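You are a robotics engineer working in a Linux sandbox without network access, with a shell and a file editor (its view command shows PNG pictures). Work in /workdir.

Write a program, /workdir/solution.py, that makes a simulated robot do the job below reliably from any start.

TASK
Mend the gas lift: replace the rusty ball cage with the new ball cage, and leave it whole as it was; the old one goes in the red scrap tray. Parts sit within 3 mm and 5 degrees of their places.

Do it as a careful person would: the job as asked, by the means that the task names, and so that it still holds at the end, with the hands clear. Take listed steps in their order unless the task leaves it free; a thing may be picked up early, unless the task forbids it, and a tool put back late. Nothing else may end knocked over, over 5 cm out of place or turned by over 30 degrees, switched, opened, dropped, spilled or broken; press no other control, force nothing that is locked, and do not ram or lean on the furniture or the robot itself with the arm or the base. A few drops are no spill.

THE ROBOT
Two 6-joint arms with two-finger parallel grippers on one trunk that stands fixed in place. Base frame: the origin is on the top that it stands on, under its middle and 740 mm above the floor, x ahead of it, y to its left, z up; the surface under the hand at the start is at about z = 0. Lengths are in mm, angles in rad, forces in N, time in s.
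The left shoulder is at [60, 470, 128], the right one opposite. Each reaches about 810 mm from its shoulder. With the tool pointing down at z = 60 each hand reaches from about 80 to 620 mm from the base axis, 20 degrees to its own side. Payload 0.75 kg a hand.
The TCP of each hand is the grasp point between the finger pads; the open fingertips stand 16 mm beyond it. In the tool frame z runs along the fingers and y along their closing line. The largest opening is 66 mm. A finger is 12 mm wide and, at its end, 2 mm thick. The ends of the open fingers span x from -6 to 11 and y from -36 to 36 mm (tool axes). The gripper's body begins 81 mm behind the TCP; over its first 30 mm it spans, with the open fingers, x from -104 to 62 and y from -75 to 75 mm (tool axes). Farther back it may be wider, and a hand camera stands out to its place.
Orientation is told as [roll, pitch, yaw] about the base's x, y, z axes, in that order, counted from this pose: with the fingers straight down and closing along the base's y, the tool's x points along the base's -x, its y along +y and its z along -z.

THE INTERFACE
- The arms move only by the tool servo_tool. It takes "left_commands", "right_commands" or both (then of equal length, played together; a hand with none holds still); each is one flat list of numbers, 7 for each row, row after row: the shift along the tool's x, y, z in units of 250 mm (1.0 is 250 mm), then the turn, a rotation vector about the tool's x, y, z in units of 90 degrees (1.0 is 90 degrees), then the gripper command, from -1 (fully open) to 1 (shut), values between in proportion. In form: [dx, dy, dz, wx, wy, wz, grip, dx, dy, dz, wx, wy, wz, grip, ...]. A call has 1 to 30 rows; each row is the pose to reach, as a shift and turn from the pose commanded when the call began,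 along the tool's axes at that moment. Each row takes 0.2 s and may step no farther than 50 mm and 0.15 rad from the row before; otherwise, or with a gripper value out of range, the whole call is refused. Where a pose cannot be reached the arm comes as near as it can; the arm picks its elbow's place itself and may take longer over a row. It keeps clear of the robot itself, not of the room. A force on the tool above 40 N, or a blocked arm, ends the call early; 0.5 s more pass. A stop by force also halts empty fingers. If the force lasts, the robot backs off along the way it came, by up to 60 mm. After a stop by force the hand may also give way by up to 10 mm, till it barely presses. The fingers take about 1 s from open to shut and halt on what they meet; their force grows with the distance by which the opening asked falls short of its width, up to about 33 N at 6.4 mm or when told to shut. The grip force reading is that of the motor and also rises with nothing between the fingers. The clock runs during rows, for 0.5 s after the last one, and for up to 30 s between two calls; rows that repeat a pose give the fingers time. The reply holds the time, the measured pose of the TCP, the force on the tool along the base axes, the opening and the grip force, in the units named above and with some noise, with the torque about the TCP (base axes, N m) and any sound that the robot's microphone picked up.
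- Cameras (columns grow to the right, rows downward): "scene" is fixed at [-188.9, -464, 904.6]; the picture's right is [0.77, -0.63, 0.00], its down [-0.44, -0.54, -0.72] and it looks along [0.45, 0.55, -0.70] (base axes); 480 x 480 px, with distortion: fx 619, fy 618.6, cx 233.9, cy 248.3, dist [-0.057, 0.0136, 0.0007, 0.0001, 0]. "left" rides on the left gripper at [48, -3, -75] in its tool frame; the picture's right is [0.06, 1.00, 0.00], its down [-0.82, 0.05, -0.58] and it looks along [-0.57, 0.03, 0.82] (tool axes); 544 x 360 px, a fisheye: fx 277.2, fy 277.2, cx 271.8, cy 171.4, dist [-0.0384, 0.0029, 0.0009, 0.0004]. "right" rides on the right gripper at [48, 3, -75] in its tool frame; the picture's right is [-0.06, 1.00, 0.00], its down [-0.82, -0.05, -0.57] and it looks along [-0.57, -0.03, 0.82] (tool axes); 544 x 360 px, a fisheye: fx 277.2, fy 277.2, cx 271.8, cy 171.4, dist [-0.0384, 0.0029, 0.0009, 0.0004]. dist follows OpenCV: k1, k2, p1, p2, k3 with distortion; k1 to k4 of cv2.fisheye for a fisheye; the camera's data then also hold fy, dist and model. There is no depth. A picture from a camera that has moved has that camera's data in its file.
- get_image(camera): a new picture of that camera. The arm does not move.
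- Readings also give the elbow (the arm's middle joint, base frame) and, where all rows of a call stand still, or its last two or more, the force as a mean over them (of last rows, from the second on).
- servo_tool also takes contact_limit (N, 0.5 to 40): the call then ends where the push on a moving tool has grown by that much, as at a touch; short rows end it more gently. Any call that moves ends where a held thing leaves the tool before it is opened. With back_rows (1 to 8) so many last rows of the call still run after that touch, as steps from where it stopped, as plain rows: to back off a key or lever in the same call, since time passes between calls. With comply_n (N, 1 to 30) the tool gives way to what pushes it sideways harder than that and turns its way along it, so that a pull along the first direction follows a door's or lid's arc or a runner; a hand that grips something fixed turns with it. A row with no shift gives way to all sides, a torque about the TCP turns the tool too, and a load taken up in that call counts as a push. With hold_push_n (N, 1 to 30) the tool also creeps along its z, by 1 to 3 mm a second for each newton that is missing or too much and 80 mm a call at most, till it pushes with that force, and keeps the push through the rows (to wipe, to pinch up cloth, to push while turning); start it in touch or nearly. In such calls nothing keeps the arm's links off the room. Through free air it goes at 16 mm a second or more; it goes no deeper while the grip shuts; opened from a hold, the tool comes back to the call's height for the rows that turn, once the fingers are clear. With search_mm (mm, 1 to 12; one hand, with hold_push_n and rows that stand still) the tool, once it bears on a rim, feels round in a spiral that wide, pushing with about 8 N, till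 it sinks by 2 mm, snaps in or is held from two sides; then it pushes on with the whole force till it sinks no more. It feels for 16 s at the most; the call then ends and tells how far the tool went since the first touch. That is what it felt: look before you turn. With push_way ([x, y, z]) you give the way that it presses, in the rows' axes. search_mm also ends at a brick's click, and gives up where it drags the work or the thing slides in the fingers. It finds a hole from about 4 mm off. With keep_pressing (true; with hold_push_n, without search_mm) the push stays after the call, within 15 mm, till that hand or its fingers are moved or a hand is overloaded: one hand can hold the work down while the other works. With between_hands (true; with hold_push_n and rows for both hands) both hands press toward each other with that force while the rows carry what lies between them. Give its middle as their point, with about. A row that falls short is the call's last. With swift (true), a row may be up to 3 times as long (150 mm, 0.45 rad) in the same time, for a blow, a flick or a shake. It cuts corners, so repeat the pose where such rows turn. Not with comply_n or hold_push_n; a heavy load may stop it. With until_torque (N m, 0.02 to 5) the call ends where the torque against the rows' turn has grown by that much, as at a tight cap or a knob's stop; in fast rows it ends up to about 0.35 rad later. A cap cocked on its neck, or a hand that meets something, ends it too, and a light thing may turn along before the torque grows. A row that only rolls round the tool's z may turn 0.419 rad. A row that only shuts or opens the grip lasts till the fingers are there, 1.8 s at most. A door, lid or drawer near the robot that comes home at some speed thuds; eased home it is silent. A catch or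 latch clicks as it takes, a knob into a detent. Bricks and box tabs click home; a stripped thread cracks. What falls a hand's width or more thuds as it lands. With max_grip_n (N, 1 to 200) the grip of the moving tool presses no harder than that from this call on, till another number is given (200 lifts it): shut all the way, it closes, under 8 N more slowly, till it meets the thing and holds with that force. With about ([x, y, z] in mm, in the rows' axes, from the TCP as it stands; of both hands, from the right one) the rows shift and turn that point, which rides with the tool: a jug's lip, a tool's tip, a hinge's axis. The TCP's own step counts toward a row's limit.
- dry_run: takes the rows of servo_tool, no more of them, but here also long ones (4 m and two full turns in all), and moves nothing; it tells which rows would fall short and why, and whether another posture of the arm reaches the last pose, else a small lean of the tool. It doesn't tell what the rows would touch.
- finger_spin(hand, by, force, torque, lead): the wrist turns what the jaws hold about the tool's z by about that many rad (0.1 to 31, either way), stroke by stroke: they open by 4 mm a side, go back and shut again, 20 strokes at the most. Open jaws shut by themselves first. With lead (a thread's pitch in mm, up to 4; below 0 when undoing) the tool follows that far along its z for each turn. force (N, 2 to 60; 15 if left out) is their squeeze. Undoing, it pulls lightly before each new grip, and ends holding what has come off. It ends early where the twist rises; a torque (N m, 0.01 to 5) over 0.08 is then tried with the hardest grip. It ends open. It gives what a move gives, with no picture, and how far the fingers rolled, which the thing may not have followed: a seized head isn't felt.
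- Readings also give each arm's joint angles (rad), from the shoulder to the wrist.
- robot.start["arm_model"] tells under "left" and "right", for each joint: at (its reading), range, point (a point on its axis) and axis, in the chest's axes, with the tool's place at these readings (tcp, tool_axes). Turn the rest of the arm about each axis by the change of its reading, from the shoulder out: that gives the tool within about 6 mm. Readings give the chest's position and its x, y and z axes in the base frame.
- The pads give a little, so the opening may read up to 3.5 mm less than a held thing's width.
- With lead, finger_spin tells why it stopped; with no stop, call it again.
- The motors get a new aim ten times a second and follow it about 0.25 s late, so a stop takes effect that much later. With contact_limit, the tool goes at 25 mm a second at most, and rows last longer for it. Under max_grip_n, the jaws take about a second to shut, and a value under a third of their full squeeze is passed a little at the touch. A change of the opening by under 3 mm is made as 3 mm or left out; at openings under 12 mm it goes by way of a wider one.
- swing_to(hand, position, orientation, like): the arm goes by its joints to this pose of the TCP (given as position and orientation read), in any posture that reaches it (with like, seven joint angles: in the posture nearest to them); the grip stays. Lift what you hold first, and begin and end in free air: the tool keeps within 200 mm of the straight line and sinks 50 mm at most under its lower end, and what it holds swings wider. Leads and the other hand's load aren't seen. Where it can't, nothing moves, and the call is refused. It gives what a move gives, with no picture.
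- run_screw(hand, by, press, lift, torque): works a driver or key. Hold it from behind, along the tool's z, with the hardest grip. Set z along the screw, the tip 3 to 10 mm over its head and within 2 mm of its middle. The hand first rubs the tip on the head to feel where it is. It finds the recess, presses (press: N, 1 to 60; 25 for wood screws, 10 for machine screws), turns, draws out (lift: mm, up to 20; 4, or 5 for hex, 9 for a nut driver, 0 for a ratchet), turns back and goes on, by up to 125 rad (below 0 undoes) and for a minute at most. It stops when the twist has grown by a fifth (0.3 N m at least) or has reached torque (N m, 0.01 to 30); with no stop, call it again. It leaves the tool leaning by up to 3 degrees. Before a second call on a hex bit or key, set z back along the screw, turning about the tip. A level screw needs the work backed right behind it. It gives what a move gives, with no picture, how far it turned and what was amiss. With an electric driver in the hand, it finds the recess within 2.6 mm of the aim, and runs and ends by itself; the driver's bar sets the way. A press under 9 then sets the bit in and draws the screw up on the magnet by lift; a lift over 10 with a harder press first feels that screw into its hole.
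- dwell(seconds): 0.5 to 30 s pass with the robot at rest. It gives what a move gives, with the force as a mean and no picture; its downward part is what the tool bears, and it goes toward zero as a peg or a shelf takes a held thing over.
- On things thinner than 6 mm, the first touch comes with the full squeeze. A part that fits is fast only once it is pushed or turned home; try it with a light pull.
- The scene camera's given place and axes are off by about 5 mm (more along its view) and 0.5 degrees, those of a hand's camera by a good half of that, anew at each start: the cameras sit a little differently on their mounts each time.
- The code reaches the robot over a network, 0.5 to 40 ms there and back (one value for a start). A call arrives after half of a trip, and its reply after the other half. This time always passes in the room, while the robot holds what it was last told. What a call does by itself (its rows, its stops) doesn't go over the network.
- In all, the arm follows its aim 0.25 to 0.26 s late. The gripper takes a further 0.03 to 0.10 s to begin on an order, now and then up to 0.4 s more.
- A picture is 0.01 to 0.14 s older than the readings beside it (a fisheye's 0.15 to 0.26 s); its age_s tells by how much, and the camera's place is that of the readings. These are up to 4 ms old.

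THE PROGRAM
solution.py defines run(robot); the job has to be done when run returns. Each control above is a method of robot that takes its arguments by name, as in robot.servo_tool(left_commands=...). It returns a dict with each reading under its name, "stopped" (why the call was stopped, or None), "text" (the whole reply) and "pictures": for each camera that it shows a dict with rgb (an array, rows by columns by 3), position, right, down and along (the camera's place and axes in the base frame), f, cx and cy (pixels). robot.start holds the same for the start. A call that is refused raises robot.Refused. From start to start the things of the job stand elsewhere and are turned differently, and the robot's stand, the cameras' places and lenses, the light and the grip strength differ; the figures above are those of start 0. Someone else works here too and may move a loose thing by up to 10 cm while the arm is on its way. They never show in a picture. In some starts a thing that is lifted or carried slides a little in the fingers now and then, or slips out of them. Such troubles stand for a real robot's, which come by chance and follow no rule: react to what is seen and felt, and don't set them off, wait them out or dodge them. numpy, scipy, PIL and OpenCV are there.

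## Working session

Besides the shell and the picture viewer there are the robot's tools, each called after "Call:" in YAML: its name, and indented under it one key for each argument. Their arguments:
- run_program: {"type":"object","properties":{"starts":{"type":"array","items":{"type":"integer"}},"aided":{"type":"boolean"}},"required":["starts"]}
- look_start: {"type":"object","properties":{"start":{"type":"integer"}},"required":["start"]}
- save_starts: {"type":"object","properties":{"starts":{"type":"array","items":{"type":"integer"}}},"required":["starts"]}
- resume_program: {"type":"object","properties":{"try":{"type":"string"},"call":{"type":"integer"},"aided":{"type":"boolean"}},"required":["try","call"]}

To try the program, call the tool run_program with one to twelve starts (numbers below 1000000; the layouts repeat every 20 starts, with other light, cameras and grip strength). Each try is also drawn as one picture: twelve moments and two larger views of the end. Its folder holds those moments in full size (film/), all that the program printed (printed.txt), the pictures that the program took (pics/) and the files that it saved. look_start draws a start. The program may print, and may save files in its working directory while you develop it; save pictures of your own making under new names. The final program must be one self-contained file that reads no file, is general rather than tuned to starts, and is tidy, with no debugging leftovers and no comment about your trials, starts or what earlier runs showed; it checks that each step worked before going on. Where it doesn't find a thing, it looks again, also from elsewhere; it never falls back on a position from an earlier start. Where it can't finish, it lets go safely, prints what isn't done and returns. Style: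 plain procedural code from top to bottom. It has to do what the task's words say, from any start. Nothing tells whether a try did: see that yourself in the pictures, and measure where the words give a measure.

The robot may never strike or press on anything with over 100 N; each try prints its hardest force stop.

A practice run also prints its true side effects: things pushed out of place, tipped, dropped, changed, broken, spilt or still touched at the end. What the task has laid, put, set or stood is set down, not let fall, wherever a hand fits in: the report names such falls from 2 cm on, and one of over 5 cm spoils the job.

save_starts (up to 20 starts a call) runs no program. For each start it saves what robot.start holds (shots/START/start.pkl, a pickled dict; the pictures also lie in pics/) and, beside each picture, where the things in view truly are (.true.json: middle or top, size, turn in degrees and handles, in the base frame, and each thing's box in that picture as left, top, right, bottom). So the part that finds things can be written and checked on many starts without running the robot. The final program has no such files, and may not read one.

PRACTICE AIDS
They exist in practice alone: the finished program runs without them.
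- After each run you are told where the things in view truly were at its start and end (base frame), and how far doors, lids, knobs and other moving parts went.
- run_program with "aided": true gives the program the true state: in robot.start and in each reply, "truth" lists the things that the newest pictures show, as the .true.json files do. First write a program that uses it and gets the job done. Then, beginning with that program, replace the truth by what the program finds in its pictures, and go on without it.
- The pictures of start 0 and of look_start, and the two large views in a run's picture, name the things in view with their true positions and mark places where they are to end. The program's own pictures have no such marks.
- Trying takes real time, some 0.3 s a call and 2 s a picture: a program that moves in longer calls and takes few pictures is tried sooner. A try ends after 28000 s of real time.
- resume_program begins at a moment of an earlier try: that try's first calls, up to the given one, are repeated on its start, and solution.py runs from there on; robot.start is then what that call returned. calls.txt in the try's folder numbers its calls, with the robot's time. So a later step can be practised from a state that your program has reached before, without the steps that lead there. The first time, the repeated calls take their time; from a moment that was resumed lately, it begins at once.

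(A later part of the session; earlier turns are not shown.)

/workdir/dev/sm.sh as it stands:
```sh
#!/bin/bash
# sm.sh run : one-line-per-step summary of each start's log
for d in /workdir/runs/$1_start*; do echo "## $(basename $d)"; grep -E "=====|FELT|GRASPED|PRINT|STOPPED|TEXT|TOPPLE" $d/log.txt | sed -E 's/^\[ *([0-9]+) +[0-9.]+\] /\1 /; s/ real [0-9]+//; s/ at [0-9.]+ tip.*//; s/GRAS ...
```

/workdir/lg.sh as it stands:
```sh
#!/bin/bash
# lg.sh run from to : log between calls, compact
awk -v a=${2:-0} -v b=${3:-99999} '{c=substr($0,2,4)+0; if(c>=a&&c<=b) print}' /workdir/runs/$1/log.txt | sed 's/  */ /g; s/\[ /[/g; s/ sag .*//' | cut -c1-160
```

View /workdir/v/out.png

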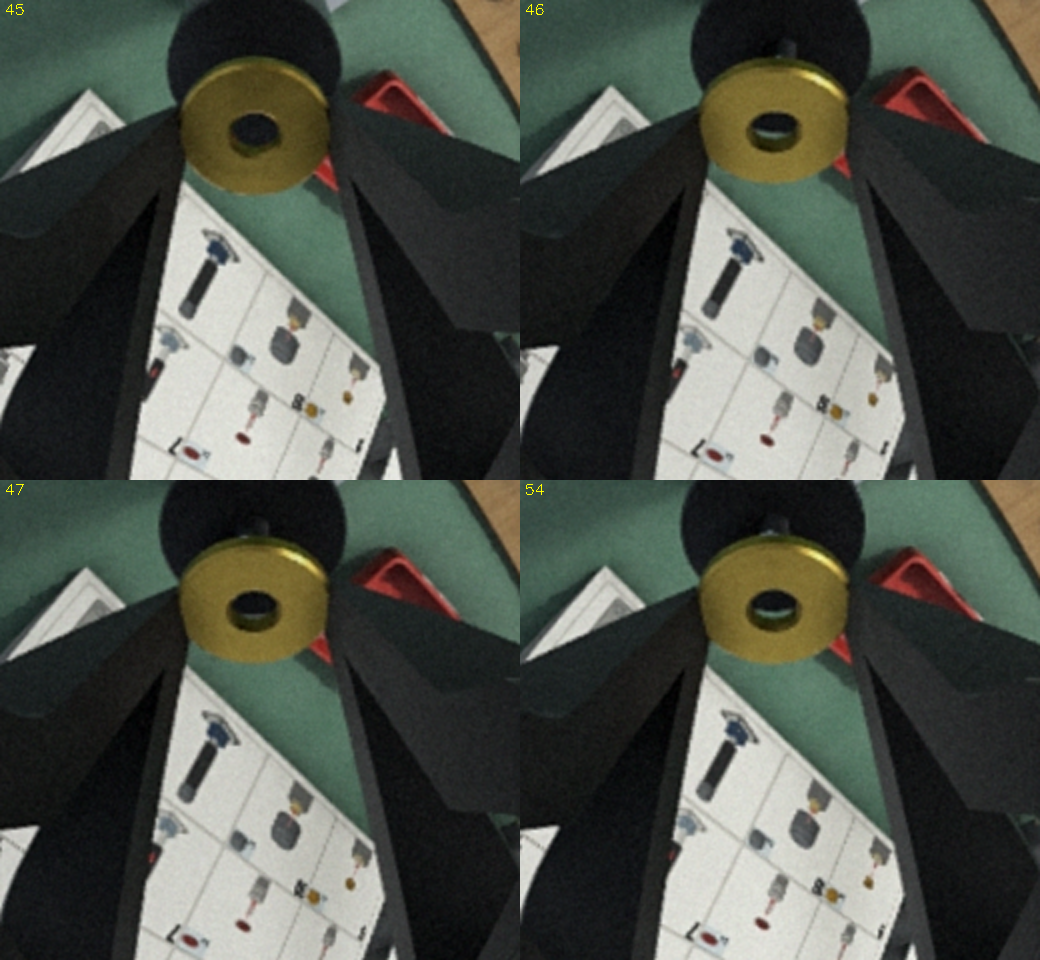

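```bash
cd /workdir && grep -n -E "PRINT|=====" runs/032_start10/log.txt | sed -n 8,40p; grep -E "descended True|load|look p" runs/032_start10/log.txt | awk '{c=substr($0,2,4)+0; if(c>=380&&c<=620) print}' | cut -c1-150
```

```text
311:[ 221  260.6] ===== race park real 433
339:[ 242  286.1] PRINT race: the fingers did not shut squarely on it (24.6 mm); trying again
384:[ 274  321.3] ===== rusty cage scrap real 506
411:[ 294  344.7] PRINT rusty cage: the fingers did not shut squarely on it (22.5 mm); trying again
465:[ 333  385.5] ===== new cage put_on real 580
495:[ 349  407.9] PRINT new cage: the fingers did not shut squarely on it (22.3 mm); trying again
584:[ 415  468.9] ===== race put_on real 657
663:[ 475  530.7] PRINT race: it does not go down to its seat; trying again
717:[ 517  564.7] PRINT race: it does not go down to its seat; trying again
776:[ 564  602.6] PRINT race: it does not go down to its seat; trying again
856:[ 630  658.0] ===== fibre washer put_on real 912
934:[ 691  723.4] ===== column put_on real 983
1032:[ 767  801.8] ===== brass washer put_on real 1082
1107:[ 824  858.2] ===== clip put_on real 1161
1185:[ 882  914.6] ===== cap put_on real 1209
1270:[ 947  979.2] PRINT Done: the new ball cage is in, the lift is whole, and the rusty cage lies in the scrap tray.
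[ 396  449.3] descended True miss [-0.6  0.3  5.9]
[ 402  455.4] look p033 tip [ 286.4 -157.8  262.0] w 37.3 
[ 412  464.4] descended True miss [-0.3  0.4  8.8]
[ 418  473.8] look p034 tip [ 166.1 -253.6   71.1] w 37.3 
[ 420  480.3] look p035 tip [ 172.8 -246.1   33.0] w 37.3 
[ 428  487.3] descended True miss [ 0.1 -0.0  9.2]
[ 433  495.9] look p036 tip [ 285.1 -158.8  276.7] w 24.4 [('beari', [287.0, -157.0, 214.0], 0), ('beari', [285.0, -157.0, 278.0], 3)]
[ 433  495.9] load race [ 3.1 -0.1 16.7] [-3.8 -3.8]
[ 448  507.1] descended True miss [-0.0  0.4 30.1]
[ 458  515.6] descended True miss [ 0.5 -0.2 30.1]
[ 466  522.3] descended True miss [ 0.0  1.1 29.9]
[ 474  529.0] descended True miss [-0.7 -0.2 29.9]
[ 477  532.0] look p037 tip [ 287.7 -157.1  268.8] w 23.0 [('beari', [287.0, -157.0, 214.0], 0), ('beari', [287.0, -156.0, 270.0], 14)]
[ 477  532.0] load race [ 3.0 -0.1 16.9] [-4.8 -3.5]
[ 490  541.7] descended True miss [ 0.2  0.3 29.8]
[ 500  549.8] descended True miss [ 0.7 -0.2 29.4]
[ 506  555.0] descended True miss [-0.1 -0.1 36.0]
[ 516  562.9] descended True miss [-0.5 -0.3 28.9]
[ 519  566.0] look p038 tip [ 287.8 -158.3  273.5] w 23.0 [('beari', [287.0, -157.0, 214.0], 0), ('beari', [288.0, -157.0, 275.0], 13)]
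[ 519  566.0] load race [ 3.1 -0.1 17.1] [-5.9 -2.9]
[ 534  577.2] descended True miss [ 0.1  0.1 29.2]
[ 544  585.4] descended True miss [ 0.6 -0.5 28.9]
[ 553  592.8] descended True miss [ 0.2  0.9 28.7]
[ 563  600.9] descended True miss [-0.3 -0.8 28.5]
[ 566  604.0] look p039 tip [ 286.8 -158.5  272.2] w 23.0 [('beari', [287.0, -157.0, 214.0], 0), ('beari', [287.0, -157.0, 273.0], 11)]
[ 566  604.0] load race [ 3.4 -0.1 17.4] [-7.2 -2.6]
[ 580  614.5] descended True miss [ 0.4  0.1 28.5]
[ 589  621.9] descended True miss [ 1.1 -0.2 28.4]
[ 611  638.9] descended True miss [-0.7 -0.5  5.8]
[ 617  645.0] look p040 tip [ 286.7 -158.2  260.8] w 39.1 
```

```bash
cd /workdir && dev/sm.sh 032 200 | grep -E "^##|did not|does not|slipped|off|not on"
```

```text
## 032_start10
148 fibre washer park | F -3.7 | fibre washer: it is not on the lift
221 race park | F -0.2 | race: the fingers did not shut squarely on it (24.6 mm) | F -0.2 | G 24.4@0.1
274 rusty cage scrap | F 0.1 | rusty cage: the fingers did not shut squarely on it (22.5 mm) | F -0.1 | G 22.5@1.3
333 new cage put_on | new cage: the fingers did not shut squarely on it (22.3 mm) | G 22.3@1.2 | F -0.2
415 race put_on | G 24.4@1.1 | race: it does not go down to its seat | race: it does not go down to its seat | race: it does not go down to its seat | F -0.1
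## 032_start11
568 clip put_on | G 19.3@1.3 | clip: it does not go down to its seat | ['snap'] | F 0.3
## 032_start12
147 fibre washer park | F -3.9 | fibre washer: it is not on the lift
564 brass washer put_on | G 26.2@0.4 | brass washer: it does not go down to its seat | brass washer: it does not go down to its seat | brass washer: it does not go down to its seat | brass washer: it 
## 032_start13
75 brass washer park | F 0.1 | G 26.5@0.0 | STOPPED stopped in row 6 (right hand): the held thing left the tool; the commanded pose is now the measured one | brass washer: it slipped out of the finger
173 fibre washer park | F -3.7 | fibre washer: it is not on the lift
## 032_start14
242 new cage put_on | new cage: the fingers did not shut squarely on it (22.4 mm) | G 22.1@0.4 | F -0.0
## 032_start15
148 fibre washer park | F -0.6 | fibre washer: the fingers did not shut squarely on it (21.8 mm) | F -0.6 | G 21.5@1.7
196 race park | F -0.6 | G 22.9@0.6 | STOPPED stopped in row 6 (right hand): the held thing left the tool; the commanded pose is now the measured one | race: it slipped out of the fingers | F -0.5 | r
267 rusty cage scrap | F -0.3 | G 21.5@1.7 | STOPPED stopped in row 4 (right hand): the held thing left the tool; the commanded pose is now the measured one | ['thud'] | rusty cage: it slipped out of 
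356 new cage put_on | new cage: the fingers did not shut squarely on it (22.6 mm) | new cage: the fingers did not shut squarely on it (22.6 mm) | new cage: the fingers did not shut squarely on it (22.
## 032_start3
148 fibre washer park | F -3.7 | fibre washer: it is not on the lift
224 race park | F -0.2 | race: the fingers did not shut squarely on it (24.6 mm) | F -0.3 | G 24.5@0.4
277 rusty cage scrap | F 0.0 | rusty cage: the fingers did not shut squarely on it (22.5 mm) | F -0.0 | G 22.5@1.0
## 032_start4
182 race park | F -0.5 | race: the fingers did not shut squarely on it (24.3 mm) | F -0.5 | G 24.3@-0.3
274 new cage put_on | new cage: the fingers did not shut squarely on it (22.1 mm) | G 21.3@1.4 | F -0.2
## 032_start6
149 fibre washer park | F -4.0 | fibre washer: it is not on the lift
229 race park | F -0.4 | race: the fingers did not shut squarely on it (24.8 mm) | F -0.4 | G 24.6@0.6
321 new cage put_on | new cage: the fingers did not shut squarely on it (21.3 mm) | new cage: the fingers did not shut squarely on it (21.3 mm) | new cage: the fingers did not shut squarely on it (21.
## 032_start7
## 032_start8
147 fibre washer park | F -3.4 | fibre washer: it is not on the lift
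225 race park | F 0.1 | race: the fingers did not shut squarely on it (24.1 mm) | F -0.1 | G 24.1@0.4
## 032_start9
261 new cage put_on | new cage: the fingers did not shut squarely on it (21.4 mm) | new cage: the fingers did not shut squarely on it (22.9 mm) | G 22.9@0.6 | F -0.1
```

```bash
cd /workdir && ./lg.sh 032_start10 428 458 | cut -c1-110; echo; ./lg.sh 032_start11 583 680 | grep -v "nudge .* F \[[^ ]* [^ ]* -\?[0-7]\.[0-9]\]" | cut -c1-130
```

```text
[428 487.3] nudge [-0.1 0.0 -2.5] -> [171.3 -242.1 1.2] F [0.6 -1.2 18.7] w 37.5
[428 487.3] descended True miss [0.1 -0.0 9.2]
[429 488.1] ease tip [171.2 -242.2 1.3] F [-4.1 -2.2 4.7]
[430 489.2] grip 0 -> 24.4 tip [170.8 -242.7 1.1] F [-2.3 -3.7 1.8]
[430 489.2] GRASPED race w 24.4 tip-foot [-0.5 -0.7 1.1]
[431 490.9] slide [170.8 -242.7 36.1] miss [0.8 -0.2 1.9] F [-1.6 -1.1 -1.3]
[432 495.9] travel True [287.1 -159.2 271.5] miss [-1.9 0.4 4.9] [0.8 -0.6 0.6]
[433 495.9] look p036 tip [285.1 -158.8 276.7] w 24.4 [('beari', [287.0, -157.0, 214.0], 0), ('beari', [285.0,
[433 495.9] fit_lift 0.72 moves tip by [-0.8 -0.2 -0.0] off [-0.9 -0.3 0.4 1.3 0.6 -1.3] [287.1 -159.3]
[433 495.9] fit_part race 0.63 [284.1 -159.6 276.0] d [-0.3 -0.6 -0.4] tilt [4.9 0.3]
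[433 495.9] load race [3.1 -0.1 16.7] [-3.8 -3.8]
[433 495.9] descend [284.1 -159.6 276.0] to [287.1 -159.3 215.0] (7,) F [-0.8 1.4 2.3]
[434 496.8] nudge [2.1 0.2 -2.2] -> [286.7 -160.0 275.7] F [0.0 1.0 3.5] w 24.4
[435 497.5] nudge [0.3 0.5 -2.2] -> [287.5 -159.8 273.9] F [1.1 1.5 4.4] w 24.4
[436 498.3] nudge [-0.3 0.4 -2.2] -> [287.9 -159.1 270.8] F [2.3 0.7 3.5] w 24.4
[437 499.0] nudge [-0.5 -0.1 -2.2] -> [287.1 -159.0 266.3] F [2.7 2.8 4.9] w 24.4
[438 499.7] nudge [0.0 -0.2 -2.2] -> [286.6 -159.5 264.8] F [1.8 1.4 4.7] w 24.4
[439 500.5] nudge [0.4 0.1 -2.2] -> [287.0 -159.1 262.4] F [1.8 2.6 5.2] w 24.4
[440 501.2] nudge [0.1 -0.1 -2.2] -> [287.5 -158.8 260.3] F [1.8 2.6 4.0] w 24.4
[441 502.0] nudge [-0.2 -0.3 -2.2] -> [286.8 -159.6 257.5] F [-3.0 -4.5 -3.3] w 24.4
[442 502.8] nudge [0.3 0.2 -2.2] -> [286.9 -159.5 257.3] F [0.9 2.5 4.2] w 24.4
[443 503.5] nudge [0.2 0.2 -2.1] -> [286.9 -159.2 254.2] F [1.0 1.8 3.4] w 24.4
[444 504.2] nudge [0.1 -0.0 -2.2] -> [287.2 -159.2 251.5] F [0.8 2.8 4.8] w 24.4
[445 504.9] nudge [-0.1 -0.0 -2.2] -> [287.2 -159.0 249.4] F [1.5 3.5 4.6] w 24.4
[446 505.7] nudge [-0.1 -0.2 -2.2] -> [287.3 -159.1 247.0] F [0.7 2.6 5.8] w 24.2
[447 506.4] nudge [-0.1 -0.1 -2.2] -> [287.1 -158.9 245.3] F [1.6 3.9 13.4] w 23.2
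[448 507.1] nudge [0.0 -0.2 -2.2] -> [287.1 -158.8 245.1] F [1.7 4.2 14.0] w 23.2
[448 507.1] descended True miss [-0.0 0.4 30.1]
[449 508.8] slide [286.5 -158.6 258.5] miss [-0.3 0.2 3.2] F [-0.7 -0.1 -1.1]
[449 508.8] descend [286.2 -158.4 261.7] to [286.5 -158.6 215.0] (7,) F [-0.7 -0.1 -1.1]
[450 509.5] nudge [0.2 -0.1 -2.2] -> [286.8 -157.4 259.9] F [1.9 4.3 4.5] w 23.0
[451 510.3] nudge [-0.2 -0.9 -2.2] -> [287.0 -158.2 256.2] F [2.5 3.8 2.5] w 23.0
[452 511.0] nudge [-0.4 -0.3 -2.2] -> [286.2 -158.2 255.0] F [2.7 4.1 3.5] w 23.0
[453 511.7] nudge [0.2 -0.3 -2.2] -> [286.2 -159.1 250.9] F [3.6 5.8 5.8] w 23.0
[454 512.5] nudge [0.2 0.3 -2.2] -> [287.0 -158.6 249.8] F [3.2 5.5 5.7] w 23.0
[455 513.2] nudge [-0.3 -0.0 -2.2] -> [287.1 -158.9 246.1] F [5.6 6.3 4.6] w 23.0
[456 514.1] nudge [-0.5 0.2 -2.2] -> [286.9 -158.8 245.2] F [5.6 5.6 7.8] w 23.0
[457 514.9] nudge [-0.3 0.1 -2.2] -> [286.9 -158.8 245.2] F [6.5 5.5 10.6] w 23.0
[458 515.6] nudge [-0.3 0.1 -2.2] -> [286.9 -158.8 245.1] F [7.1 6.7 14.8] w 23.0
[458 515.6] descended True miss [0.5 -0.2 30.1]

[583 609.4] grip 0 -> 19.3 tip [298.4 -393.9 1.3] F [-0.7 -1.6 0.2]
[583 609.4] GRASPED clip w 19.3 tip-foot [-0.4 -2.3 1.3]
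[584 611.1] slide [298.4 -393.9 36.3] miss [-1.0 -0.0 0.2] F [-3.3 -0.7 -3.3]
[585 616.5] travel True [212.6 -79.8 271.5] miss [0.2 -1.2 4.1] [0.8 -0.5 -0.1]
[586 616.5] look p042 tip [212.9 -81.0 275.9] w 19.3 [('retai', [217.0, -86.0, 278.0], 3)]
[586 616.5] fit_lift 0.75 moves tip by [-0.5 -0.2 -0.0] off [-0.5 0.1 -0.4 3.6 0.2 -2.0] [212.6 -79.7]
[586 616.5] fit_part clip 0.52 [212.7 -80.9 275.2] d [0.3 0.3 -0.4] tilt [0.6 2.8]
[586 616.5] load clip [2.2 -0.2 16.7] [-3.7 0.4]
[586 616.5] descend [212.7 -80.9 275.2] to [212.6 -79.7 231.0] (7,) F [-0.8 -0.4 3.2]
[596 623.6] nudge [0.2 0.1 -2.2] -> [212.6 -79.7 252.4] F [1.5 6.4 12.8] w 19.3
[597 624.3] nudge [0.0 -0.0 -2.2] -> [212.6 -79.7 252.4] F [2.9 7.9 16.2] w 19.3
[597 624.3] descended True miss [-0.0 0.0 21.4]
[598 625.6] slide [212.0 -79.1 258.5] miss [0.6 0.7 1.7] F [1.7 3.4 3.3]
[598 625.6] descend [212.5 -78.4 260.2] to [212.0 -79.1 231.0] (7,) F [1.7 3.4 3.3]
[601 627.8] nudge [-0.2 -0.5 -2.3] -> [212.3 -78.8 252.4] F [3.7 9.9 12.8] w 19.3
[602 628.5] nudge [-0.2 -0.2 -2.2] -> [212.3 -78.9 252.4] F [4.2 7.2 12.4] w 19.3
[602 628.5] descended True miss [0.3 0.3 21.4]
[603 629.8] slide [212.7 -80.6 258.5] miss [0.7 0.3 -1.6] F [-2.9 -6.6 -6.7]
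[603 629.8] descend [213.4 -80.3 256.9] to [212.7 -80.6 231.0] (7,) F [-2.9 -6.6 -6.7]
[606 631.9] nudge [-0.4 -0.6 -2.3] -> [213.2 -79.8 252.3] F [4.8 11.0 14.7] w 19.3
[606 631.9] descended True miss [0.5 0.9 21.3]
[607 633.2] slide [213.2 -79.0 258.5] miss [0.8 0.0 -2.0] F [-2.5 -4.6 -3.9]
[607 633.2] descend [214.1 -79.0 256.5] to [213.2 -79.0 231.0] (7,) F [-2.5 -4.6 -3.9]
[611 636.1] nudge [0.0 -0.7 -2.2] -> [213.3 -78.1 252.4] F [3.4 12.7 13.6] w 19.3
[611 636.1] descended True miss [0.0 0.9 21.4]
[612 637.6] slide [212.6 -79.7 271.5] miss [0.7 0.3 -0.9] F [-3.7 -7.5 -6.5]
[612 637.6] PRINT clip: it does not go down to its seat; trying again
[613 638.9] travel True [212.6 -79.7 271.5] miss [0.9 1.2 -1.7] [0.0 -0.1 0.0]
[614 638.9] look p043 tip [213.2 -78.7 270.4] w 19.3 [('retai', [218.0, -83.0, 272.0], 4)]
[614 638.9] fit_lift 0.77 moves tip by [0.0 0.2 0.0] off [-0.6 0.1 -0.4 3.7 0.2 -1.9] [212.6 -79.7]
[614 638.9] fit_part clip 0.56 [213.6 -77.7 269.2] d [0.1 0.6 -0.5] tilt [0.5 3.1]
[614 638.9] load clip [1.6 -0.0 17.2] [-3.2 0.6]
[614 638.9] descend [213.6 -77.7 269.2] to [212.6 -79.7 231.0] (7,) F [2.5 4.0 2.8]
[626 647.4] nudge [0.1 0.5 -2.3] -> [212.1 -80.8 242.9] F [0.6 7.4 8.4] w 19.3
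[627 648.1] nudge [0.4 0.7 -2.3] -> [212.1 -80.8 242.7] F [1.1 6.2 12.8] w 19.3
[628 648.8] nudge [0.4 0.7 -2.0] -> [212.1 -80.8 242.4] F [-0.3 3.7 13.8] w 19.3
[628 648.8] descended True miss [-0.5 -1.0 11.4]
[628 648.8] descend [212.1 -80.8 242.4] to [212.6 -79.7 235.0] (22,) F [-0.3 3.7 13.8]
[629 649.5] nudge [0.4 0.7 -2.5] -> [212.4 -80.9 242.2] F [0.3 3.3 14.9] w 19.3
[630 650.2] nudge [0.2 0.8 -1.9] -> [212.5 -80.9 242.0] F [-0.5 0.3 14.5] w 19.3
[631 651.0] nudge [0.1 0.8 -1.8] -> [212.5 -80.7 241.7] F [0.0 -1.1 17.1] w 19.3
[632 651.8] nudge [0.1 0.7 -2.6] -> [212.4 -80.6 241.5] F [-0.4 -1.7 18.5] w 19.3
[633 651.8] TEXT ['heard: snap']
[633 652.5] nudge [0.2 0.6 -2.5] -> [212.4 -80.4 240.1] F [0.0 -2.3 18.9] w 19.3
[633 652.5] descended True miss [-0.2 -0.7 5.1]
[634 653.2] ease tip [212.0 -81.2 241.3] F [-2.6 -8.8 2.4]
[635 654.3] grip 35 -> 35.4 tip [212.2 -80.3 237.2] F [-0.5 -3.8 0.0]
[636 656.0] slide [212.2 -80.3 263.5] miss [0.2 0.6 -1.8] F [-1.5 -3.0 -3.4]
[637 656.9] grip 35 -> 35.4 tip [212.4 -79.7 261.9] F [-1.3 -2.3 -3.1]
[638 658.2] travel True [212.6 -79.7 263.5] miss [0.5 1.6 -2.2] [-0.0 0.1 -0.1]
[639 658.2] look p044 tip [213.2 -78.1 261.3] w 35.4 
[639 658.2] fit_lift 0.67 moves tip by [-0.2 0.0 -0.0] off [-0.5 0.2 -0.5 3.6 0.3 -1.9] [212.6 -79.7]
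[640 659.6] grip 14 -> 14.5 tip [213.2 -79.0 261.3] F [0.2 0.4 -1.7]
[640 659.6] descend [213.2 -79.0 261.3] to [212.6 -79.7 239.0] (6,) F [0.2 0.4 -1.7]
[647 664.5] nudge [0.5 -0.3 -2.2] -> [211.6 -79.4 248.3] F [2.6 9.9 11.8] w 14.5
[647 664.5] descended True miss [-1.0 0.3 9.3]
[648 665.2] ease tip [211.3 -79.6 248.4] F [-2.0 -4.2 -4.9]
[649 666.3] grip 35 -> 35.4 tip [211.0 -79.7 249.2] F [-1.2 -3.1 -3.2]
[649 666.3] FELT clip 0.3 at 248.3 tip [211.0 -79.7 249.2] (6,)
[650 667.8] slide [212.6 -79.7 263.5] miss [-0.3 -0.7 0.3] F [-2.7 -6.3 -6.7]
[650 667.8] ===== cap put_on real 933
[651 669.1] grip 67 -> 66.0 tip [212.4 -80.4 264.1] F [-0.5 -0.8 -2.3]
[652 674.4] travel True [302.5 -469.7 105.0] miss [-0.7 0.6 1.4] [0.5 -0.1 -0.5]
[653 674.4] look p045 tip [301.8 -469.1 106.4] w 66.0 
[653 674.4] fit_part cap 0.80 [309.5 -469.1 0.1] d [2.2 -1.7 0.1] tilt [-0.1 -0.2]
[653 674.4] identify cap [309.5 -469.1 0.0] [0.0 0.0 1.0]
[654 676.1] travel True [309.5 -469.1 65.0] miss [0.5 0.1 1.2] [0.2 -0.3 -0.2]
[655 676.1] look p046 tip [310.1 -469.1 66.2] w 66.0 
[655 676.1] fit_part cap 0.83 [309.8 -469.0 0.1] d [0.9 -1.2 0.1] tilt [-0.1 0.2]
[655 676.1] identify cap [309.8 -469.0 0.0] [0.0 0.0 1.0]
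[656 678.0] slide [309.8 -469.0 24.0] miss [-1.9 1.6 -0.2] F [4.8 0.2 1.3]
[656 678.0] descend [307.9 -467.4 23.8] to [309.8 -469.0 12.0] () F [4.8 0.2 1.3]
[662 682.3] descended False miss [-0.7 0.2 -0.2]
[663 683.9] grip 0 -> 51.8 tip [308.8 -468.9 10.8] F [5.6 1.1 6.1]
[663 683.9] GRASPED cap w 51.8 tip-foot [-1.0 0.1 10.8]
[664 685.6] slide [308.8 -468.9 45.8] miss [-0.8 0.1 1.0] F [-4.2 -0.1 -1.9]
[665 691.5] travel True [212.6 -79.7 271.5] miss [1.0 -1.5 3.8] [0.4 -0.5 0.1]
[666 691.5] look p047 tip [213.7 -80.7 287.1] w 51.8 [('colum', [219.0, -86.0, 295.0], 3)]
[666 691.5] fit_lift 0.97 moves tip by [0.8 -0.3 0.0] off [-0.6 0.1 -0.4 3.7 0.2 -1.9] [212.7 -79.6]
[666 691.5] fit_part cap 0.76 [215.0 -79.8 275.9] d [0.5 1.7 0.6] tilt [0.7 2.5]
[666 691.5] load cap [1.4 0.1 27.3] [-3.2 0.1]
[666 691.5] descend [215.0 -79.8 275.9] to [212.7 -79.6 218.0] (7,) F [-0.6 -4.2 -0.6]
```

```bash
cd /workdir && for s in 3 4 6 8 9 10 14 15; do grep -B8 "did not shut" runs/032_start$s/log.txt | grep -E "nudge|descended|grip 0|PRINT" | sed 's/  */ /g; s/\[ /[/g' | cut -c1-120 | awk '{print}' ; done | awk '/PRINT/{print substr($0,1,40); print "--"; next} {print}' | head -150
```

```text
[241 275.5] nudge [-0.1 -0.3 -0.6] -> [288.3 -160.8 223.0] F [-0.5 0.4 0.0] w 39.3
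[242 276.2] nudge [0.1 -0.0 -0.6] -> [288.3 -160.8 222.8] F [0.5 0.0 0.5] w 39.3
[243 276.9] nudge [0.1 0.0 -0.6] -> [288.3 -160.8 222.8] F [1.7 1.8 4.0] w 39.3
[244 277.6] nudge [0.1 0.0 -0.6] -> [288.3 -160.9 222.6] F [1.8 1.8 2.7] w 39.3
[244 277.6] descended False miss [-0.2 -0.1 0.4]
[245 278.8] grip 0 -> 24.6 tip [288.8 -161.2 220.9] F [3.3 3.6 8.1]
[247 281.4] PRINT race: the fingers did 
--
[292 330.4] nudge [0.0 -0.4 -2.0] -> [288.3 -160.1 220.5] F [2.4 3.8 4.1] w 37.5
[293 331.1] nudge [0.2 -0.5 -2.0] -> [288.1 -160.9 216.3] F [2.6 3.7 3.6] w 37.5
[293 331.1] descended False miss [-0.4 -0.1 -1.8]
[294 332.4] grip 0 -> 22.5 tip [288.2 -161.1 216.0] F [1.0 2.7 3.7]
[296 335.1] PRINT rusty cage: the finger
--
[197 228.4] nudge [0.5 0.0 -2.0] -> [280.5 -85.0 225.9] F [2.6 4.8 3.9] w 39.4
[198 229.2] nudge [-0.1 -0.4 -2.5] -> [280.6 -85.9 220.4] F [4.5 7.0 5.2] w 39.4
[198 229.2] descended False miss [0.2 -0.3 -1.5]
[199 230.3] grip 0 -> 24.3 tip [280.2 -86.2 220.5] F [-4.0 -6.4 0.5]
[201 233.0] PRINT race: the fingers did 
--
[285 326.6] nudge [-0.0 -0.0 -2.0] -> [157.7 84.0 27.3] F [1.9 8.5 2.4] w 37.3
[286 327.3] nudge [0.0 -0.4 -2.0] -> [157.7 82.8 24.4] F [2.0 9.8 2.3] w 37.3
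[287 328.1] nudge [0.0 0.4 -2.0] -> [157.8 83.1 22.0] F [2.1 9.3 3.3] w 37.3
[288 329.0] nudge [-0.1 0.2 -2.0] -> [157.9 83.3 20.2] F [0.6 10.0 2.5] w 37.3
[288 329.0] descended False miss [0.2 -0.1 0.2]
[289 330.1] grip 0 -> 22.1 tip [158.0 83.0 18.6] F [2.5 13.9 5.5]
[291 333.0] PRINT new cage: the fingers 
--
[244 274.9] nudge [-0.4 -0.0 -1.9] -> [354.6 -157.8 225.8] F [0.9 1.8 1.3] w 39.0
[245 275.6] nudge [0.5 -1.0 -2.3] -> [354.9 -158.0 222.7] F [2.9 4.3 4.6] w 39.0
[246 276.3] nudge [0.3 -0.8 -0.6] -> [355.3 -158.5 222.5] F [3.5 5.1 3.6] w 39.0
[247 277.1] nudge [-0.0 -0.4 -0.6] -> [355.4 -159.6 219.8] F [4.1 5.7 4.8] w 39.0
[247 277.1] descended False miss [0.1 -0.4 -2.2]
[248 278.2] grip 0 -> 24.8 tip [354.6 -159.4 219.8] F [-3.1 -1.8 0.4]
[250 280.8] PRINT race: the fingers did 
--
[332 369.0] nudge [-0.1 -0.4 -2.2] -> [234.3 13.4 23.4] F [1.7 6.6 1.8] w 36.6
[333 369.7] nudge [0.1 0.3 -2.4] -> [234.7 13.5 21.2] F [3.4 5.4 0.8] w 36.6
[334 370.4] nudge [-0.2 0.2 -0.6] -> [234.8 13.7 20.7] F [2.7 6.0 2.8] w 36.6
[335 371.1] nudge [-0.3 0.1 -0.6] -> [233.4 14.1 19.9] F [2.3 5.5 2.4] w 36.6
[335 371.1] descended False miss [-1.0 0.3 -0.1]
[336 372.4] grip 0 -> 21.3 tip [233.6 13.9 18.6] F [2.7 7.3 5.8]
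[338 375.3] PRINT new cage: the fingers 
--
[351 386.6] nudge [0.5 0.2 -0.6] -> [233.2 13.3 21.1] F [0.8 2.2 0.8] w 37.3
[352 387.3] nudge [0.5 0.3 -0.6] -> [233.3 13.2 21.0] F [0.8 2.7 0.4] w 37.3
[353 388.0] nudge [0.4 0.4 -0.6] -> [235.4 14.1 20.6] F [1.6 5.6 2.1] w 37.3
[354 388.7] nudge [-1.1 -0.3 -0.6] -> [234.5 13.8 18.6] F [2.4 6.9 1.2] w 37.3
[354 388.7] descended False miss [0.5 0.1 -1.4]
[355 390.0] grip 0 -> 21.3 tip [234.1 14.1 18.5] F [2.6 6.1 3.2]
[357 392.9] PRINT new cage: the fingers 
--
[367 402.1] nudge [0.0 -0.0 -2.3] -> [233.3 13.8 24.3] F [2.4 8.1 1.3] w 37.3
[368 402.9] nudge [0.7 -0.1 -2.1] -> [233.7 13.2 22.1] F [2.0 6.1 1.8] w 37.3
[369 403.6] nudge [0.5 0.3 -2.1] -> [234.4 13.1 21.9] F [0.4 4.0 0.9] w 37.3
[370 404.3] nudge [-0.0 0.5 -0.6] -> [234.3 14.6 20.1] F [1.4 6.2 1.5] w 37.3
[370 404.3] descended False miss [-0.1 0.8 0.1]
[371 405.4] grip 0 -> 21.3 tip [234.7 13.9 18.6] F [2.7 8.0 5.1]
[373 408.4] PRINT new cage: the fingers 
--
[240 278.5] nudge [0.5 0.7 -1.8] -> [249.5 -119.1 225.6] F [1.9 4.6 4.4] w 38.6
[241 279.2] nudge [0.1 0.2 -1.8] -> [249.2 -119.1 223.1] F [2.4 6.5 3.7] w 38.6
[242 279.9] nudge [0.3 0.2 -0.6] -> [249.3 -119.0 223.0] F [1.5 3.1 3.2] w 38.6
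[243 280.7] nudge [0.2 0.1 -0.6] -> [250.0 -118.0 222.4] F [2.6 5.7 3.9] w 38.6
[243 280.7] descended False miss [0.4 0.8 -0.0]
[244 282.2] grip 0 -> 24.1 tip [250.0 -118.1 221.1] F [3.2 6.5 6.2]
[246 284.9] PRINT race: the fingers did 
--
[271 312.3] nudge [-0.1 -0.2 -1.8] -> [102.1 81.4 21.3] F [1.3 15.0 0.7] w 37.4
[272 313.0] nudge [0.0 0.4 -0.6] -> [102.0 81.5 21.3] F [0.9 4.2 -1.1] w 37.4
[273 313.7] nudge [0.1 0.3 -0.6] -> [102.0 81.5 21.4] F [0.6 7.5 0.4] w 37.4
[274 314.4] nudge [0.1 0.3 -0.6] -> [101.9 81.6 19.2] F [1.7 14.7 0.7] w 37.4
[274 314.4] descended False miss [-0.2 -0.3 -0.8]
[275 315.8] grip 0 -> 21.4 tip [102.1 81.6 18.1] F [0.8 15.8 0.6]
[277 318.7] PRINT new cage: the fingers 
--
[286 331.7] nudge [-0.7 -0.3 -2.2] -> [101.8 80.8 24.5] F [2.3 13.6 0.8] w 37.4
[287 332.4] nudge [0.2 1.2 -2.3] -> [101.5 81.5 24.6] F [-0.6 -0.1 -1.1] w 37.4
[288 333.1] nudge [0.4 0.8 -3.1] -> [101.3 83.7 20.9] F [0.4 12.8 1.6] w 37.4
[289 333.9] nudge [0.5 -0.9 -0.6] -> [102.4 81.6 18.1] F [0.9 12.3 0.7] w 37.4
[289 333.9] descended False miss [0.3 -0.9 -1.9]
[290 335.0] grip 0 -> 22.9 tip [102.6 79.6 18.4] F [-1.2 -5.9 -0.1]
[292 337.9] PRINT new cage: the fingers 
--
[237 280.2] nudge [0.8 0.2 -2.0] -> [286.7 -158.8 226.1] F [1.0 2.0 3.9] w 39.1
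[238 280.9] nudge [0.3 -0.3 -2.4] -> [287.2 -158.6 222.8] F [1.4 3.2 3.8] w 39.1
[239 281.6] nudge [-0.0 -0.4 -0.6] -> [287.0 -159.2 221.2] F [2.8 5.0 4.5] w 39.1
[239 281.6] descended False miss [-0.1 0.1 -1.0]
[240 283.0] grip 0 -> 24.6 tip [286.9 -159.0 220.0] F [2.9 5.9 8.1]
[242 286.1] PRINT race: the fingers did 
--
[289 339.0] nudge [0.1 0.2 -2.1] -> [287.3 -159.1 222.2] F [2.6 1.9 2.8] w 37.3
[290 339.7] nudge [-0.2 -0.1 -2.6] -> [287.2 -158.6 220.7] F [1.7 1.5 3.9] w 37.3
[291 340.5] nudge [-0.1 -0.5 -1.1] -> [287.0 -159.2 217.6] F [2.7 4.1 4.1] w 37.3
[291 340.5] descended False miss [-0.1 0.0 -0.5]
[292 341.6] grip 0 -> 22.5 tip [287.0 -158.9 216.3] F [3.4 5.6 7.8]
[294 344.7] PRINT rusty cage: the finger
--
[343 401.3] nudge [-0.2 -0.4 -2.5] -> [168.0 10.8 25.2] F [2.4 5.9 1.6] w 37.5
[344 402.0] nudge [-0.1 0.3 -2.3] -> [167.8 11.4 23.9] F [1.2 5.6 2.7] w 37.5
[345 402.7] nudge [0.1 -0.1 -2.4] -> [168.0 11.0 21.8] F [0.5 4.9 2.2] w 37.5
[346 403.5] nudge [-0.1 0.1 -0.8] -> [167.8 11.1 19.6] F [1.2 5.0 2.0] w 37.5
[346 403.5] descended False miss [-0.0 -0.1 -0.4]
[347 404.6] grip 0 -> 22.3 tip [167.7 10.7 18.5] F [1.5 7.2 2.3]
[349 407.9] PRINT new cage: the fingers 
--
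[251 302.3] nudge [-0.3 -0.7 -2.3] -> [167.5 10.3 27.3] F [1.5 4.9 1.4] w 37.1
[252 303.0] nudge [0.3 0.7 -2.3] -> [168.9 10.8 26.4] F [0.5 4.3 2.0] w 37.1
[253 303.7] nudge [-0.7 0.4 -2.4] -> [168.5 10.8 22.5] F [1.3 4.7 3.1] w 37.1
[254 304.4] nudge [-0.4 0.3 -2.1] -> [168.1 11.1 20.1] F [0.6 5.2 1.7] w 37.1
[254 304.4] descended False miss [0.2 -0.2 0.1]
[255 305.6] grip 0 -> 22.4 tip [167.5 10.7 18.7] F [0.7 2.9 2.0]
[257 308.8] PRINT new cage: the fingers 
--
[162 186.9] nudge [0.0 -0.4 -2.1] -> [275.0 -84.3 226.4] F [2.8 5.8 5.1] w 36.6
[162 186.9] descended False miss [-0.2 0.1 -0.7]
[163 188.1] grip 0 -> 21.8 tip [275.2 -84.4 225.7] F [-0.2 -0.1 0.1]
[165 190.7] PRINT fibre washer: the fing
--
[231 258.5] nudge [0.0 -0.1 -1.9] -> [275.5 -83.5 223.5] F [4.1 7.2 5.5] w 38.9
[232 259.2] nudge [-0.1 -0.5 -1.6] -> [276.1 -84.0 222.9] F [3.6 7.0 4.1] w 38.9
[233 259.9] nudge [-0.6 -0.2 -0.6] -> [275.3 -84.7 221.6] F [4.4 7.8 4.1] w 38.9
[233 259.9] descended False miss [-0.0 -0.5 -0.4]
[234 261.2] grip 0 -> 23.3 tip [275.1 -84.6 220.5] F [4.2 7.2 5.9]
[236 263.9] PRINT race: the fingers did 
--
[368 425.7] nudge [-0.5 0.5 -2.3] -> [152.8 84.1 25.4] F [-0.1 3.9 2.3] w 37.4
[369 426.4] nudge [0.1 -0.1 -1.9] -> [152.9 84.3 24.3] F [0.2 7.4 2.8] w 37.4
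[370 427.1] nudge [0.0 -0.3 -2.8] -> [153.8 84.4 22.7] F [0.8 5.8 2.5] w 37.4
[371 427.8] nudge [-0.6 -0.3 -1.2] -> [152.2 83.6 19.5] F [1.6 6.7 2.6] w 37.4
[371 427.8] descended False miss [-0.8 -0.3 -0.5]
[372 429.1] grip 0 -> 22.6 tip [152.1 83.9 18.6] F [2.2 9.2 6.0]
[374 432.1] PRINT new cage: the fingers 
--
[386 443.1] nudge [-0.3 0.1 -2.7] -> [152.9 85.3 24.9] F [1.5 4.1 2.5] w 37.4
[387 443.8] nudge [-0.2 -0.2 -1.7] -> [152.1 85.0 22.7] F [0.9 7.2 2.3] w 37.4
[388 444.5] nudge [0.3 0.0 -1.7] -> [152.7 84.8 21.3] F [0.7 7.4 1.5] w 37.4
[389 445.2] nudge [-0.1 0.2 -0.6] -> [152.8 84.8 18.9] F [1.0 8.5 2.2] w 37.4
[389 445.2] descended False miss [0.2 -0.2 -1.1]
[390 446.8] grip 0 -> 22.6 tip [152.7 84.8 17.9] F [2.3 8.8 5.1]
[392 449.6] PRINT new cage: the fingers 
--
[402 458.9] nudge [-0.1 0.3 -2.4] -> [152.2 84.4 27.4] F [2.2 9.2 3.1] w 37.4
[403 459.6] nudge [0.5 -0.4 -2.0] -> [152.9 84.1 25.5] F [0.4 8.4 2.5] w 37.4
[404 460.4] nudge [-0.0 -0.2 -2.3] -> [153.9 83.5 21.9] F [0.3 8.5 1.8] w 37.4
[405 461.1] nudge [-0.7 0.3 -1.9] -> [152.3 83.7 18.3] F [2.9 10.9 1.9] w 37.4
[405 461.1] descended False miss [-0.6 -0.2 -1.7]
[406 462.4] grip 0 -> 22.6 tip [151.8 83.8 18.2] F [1.8 3.8 0.7]
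[408 465.3] PRINT new cage: the fingers 
--
```

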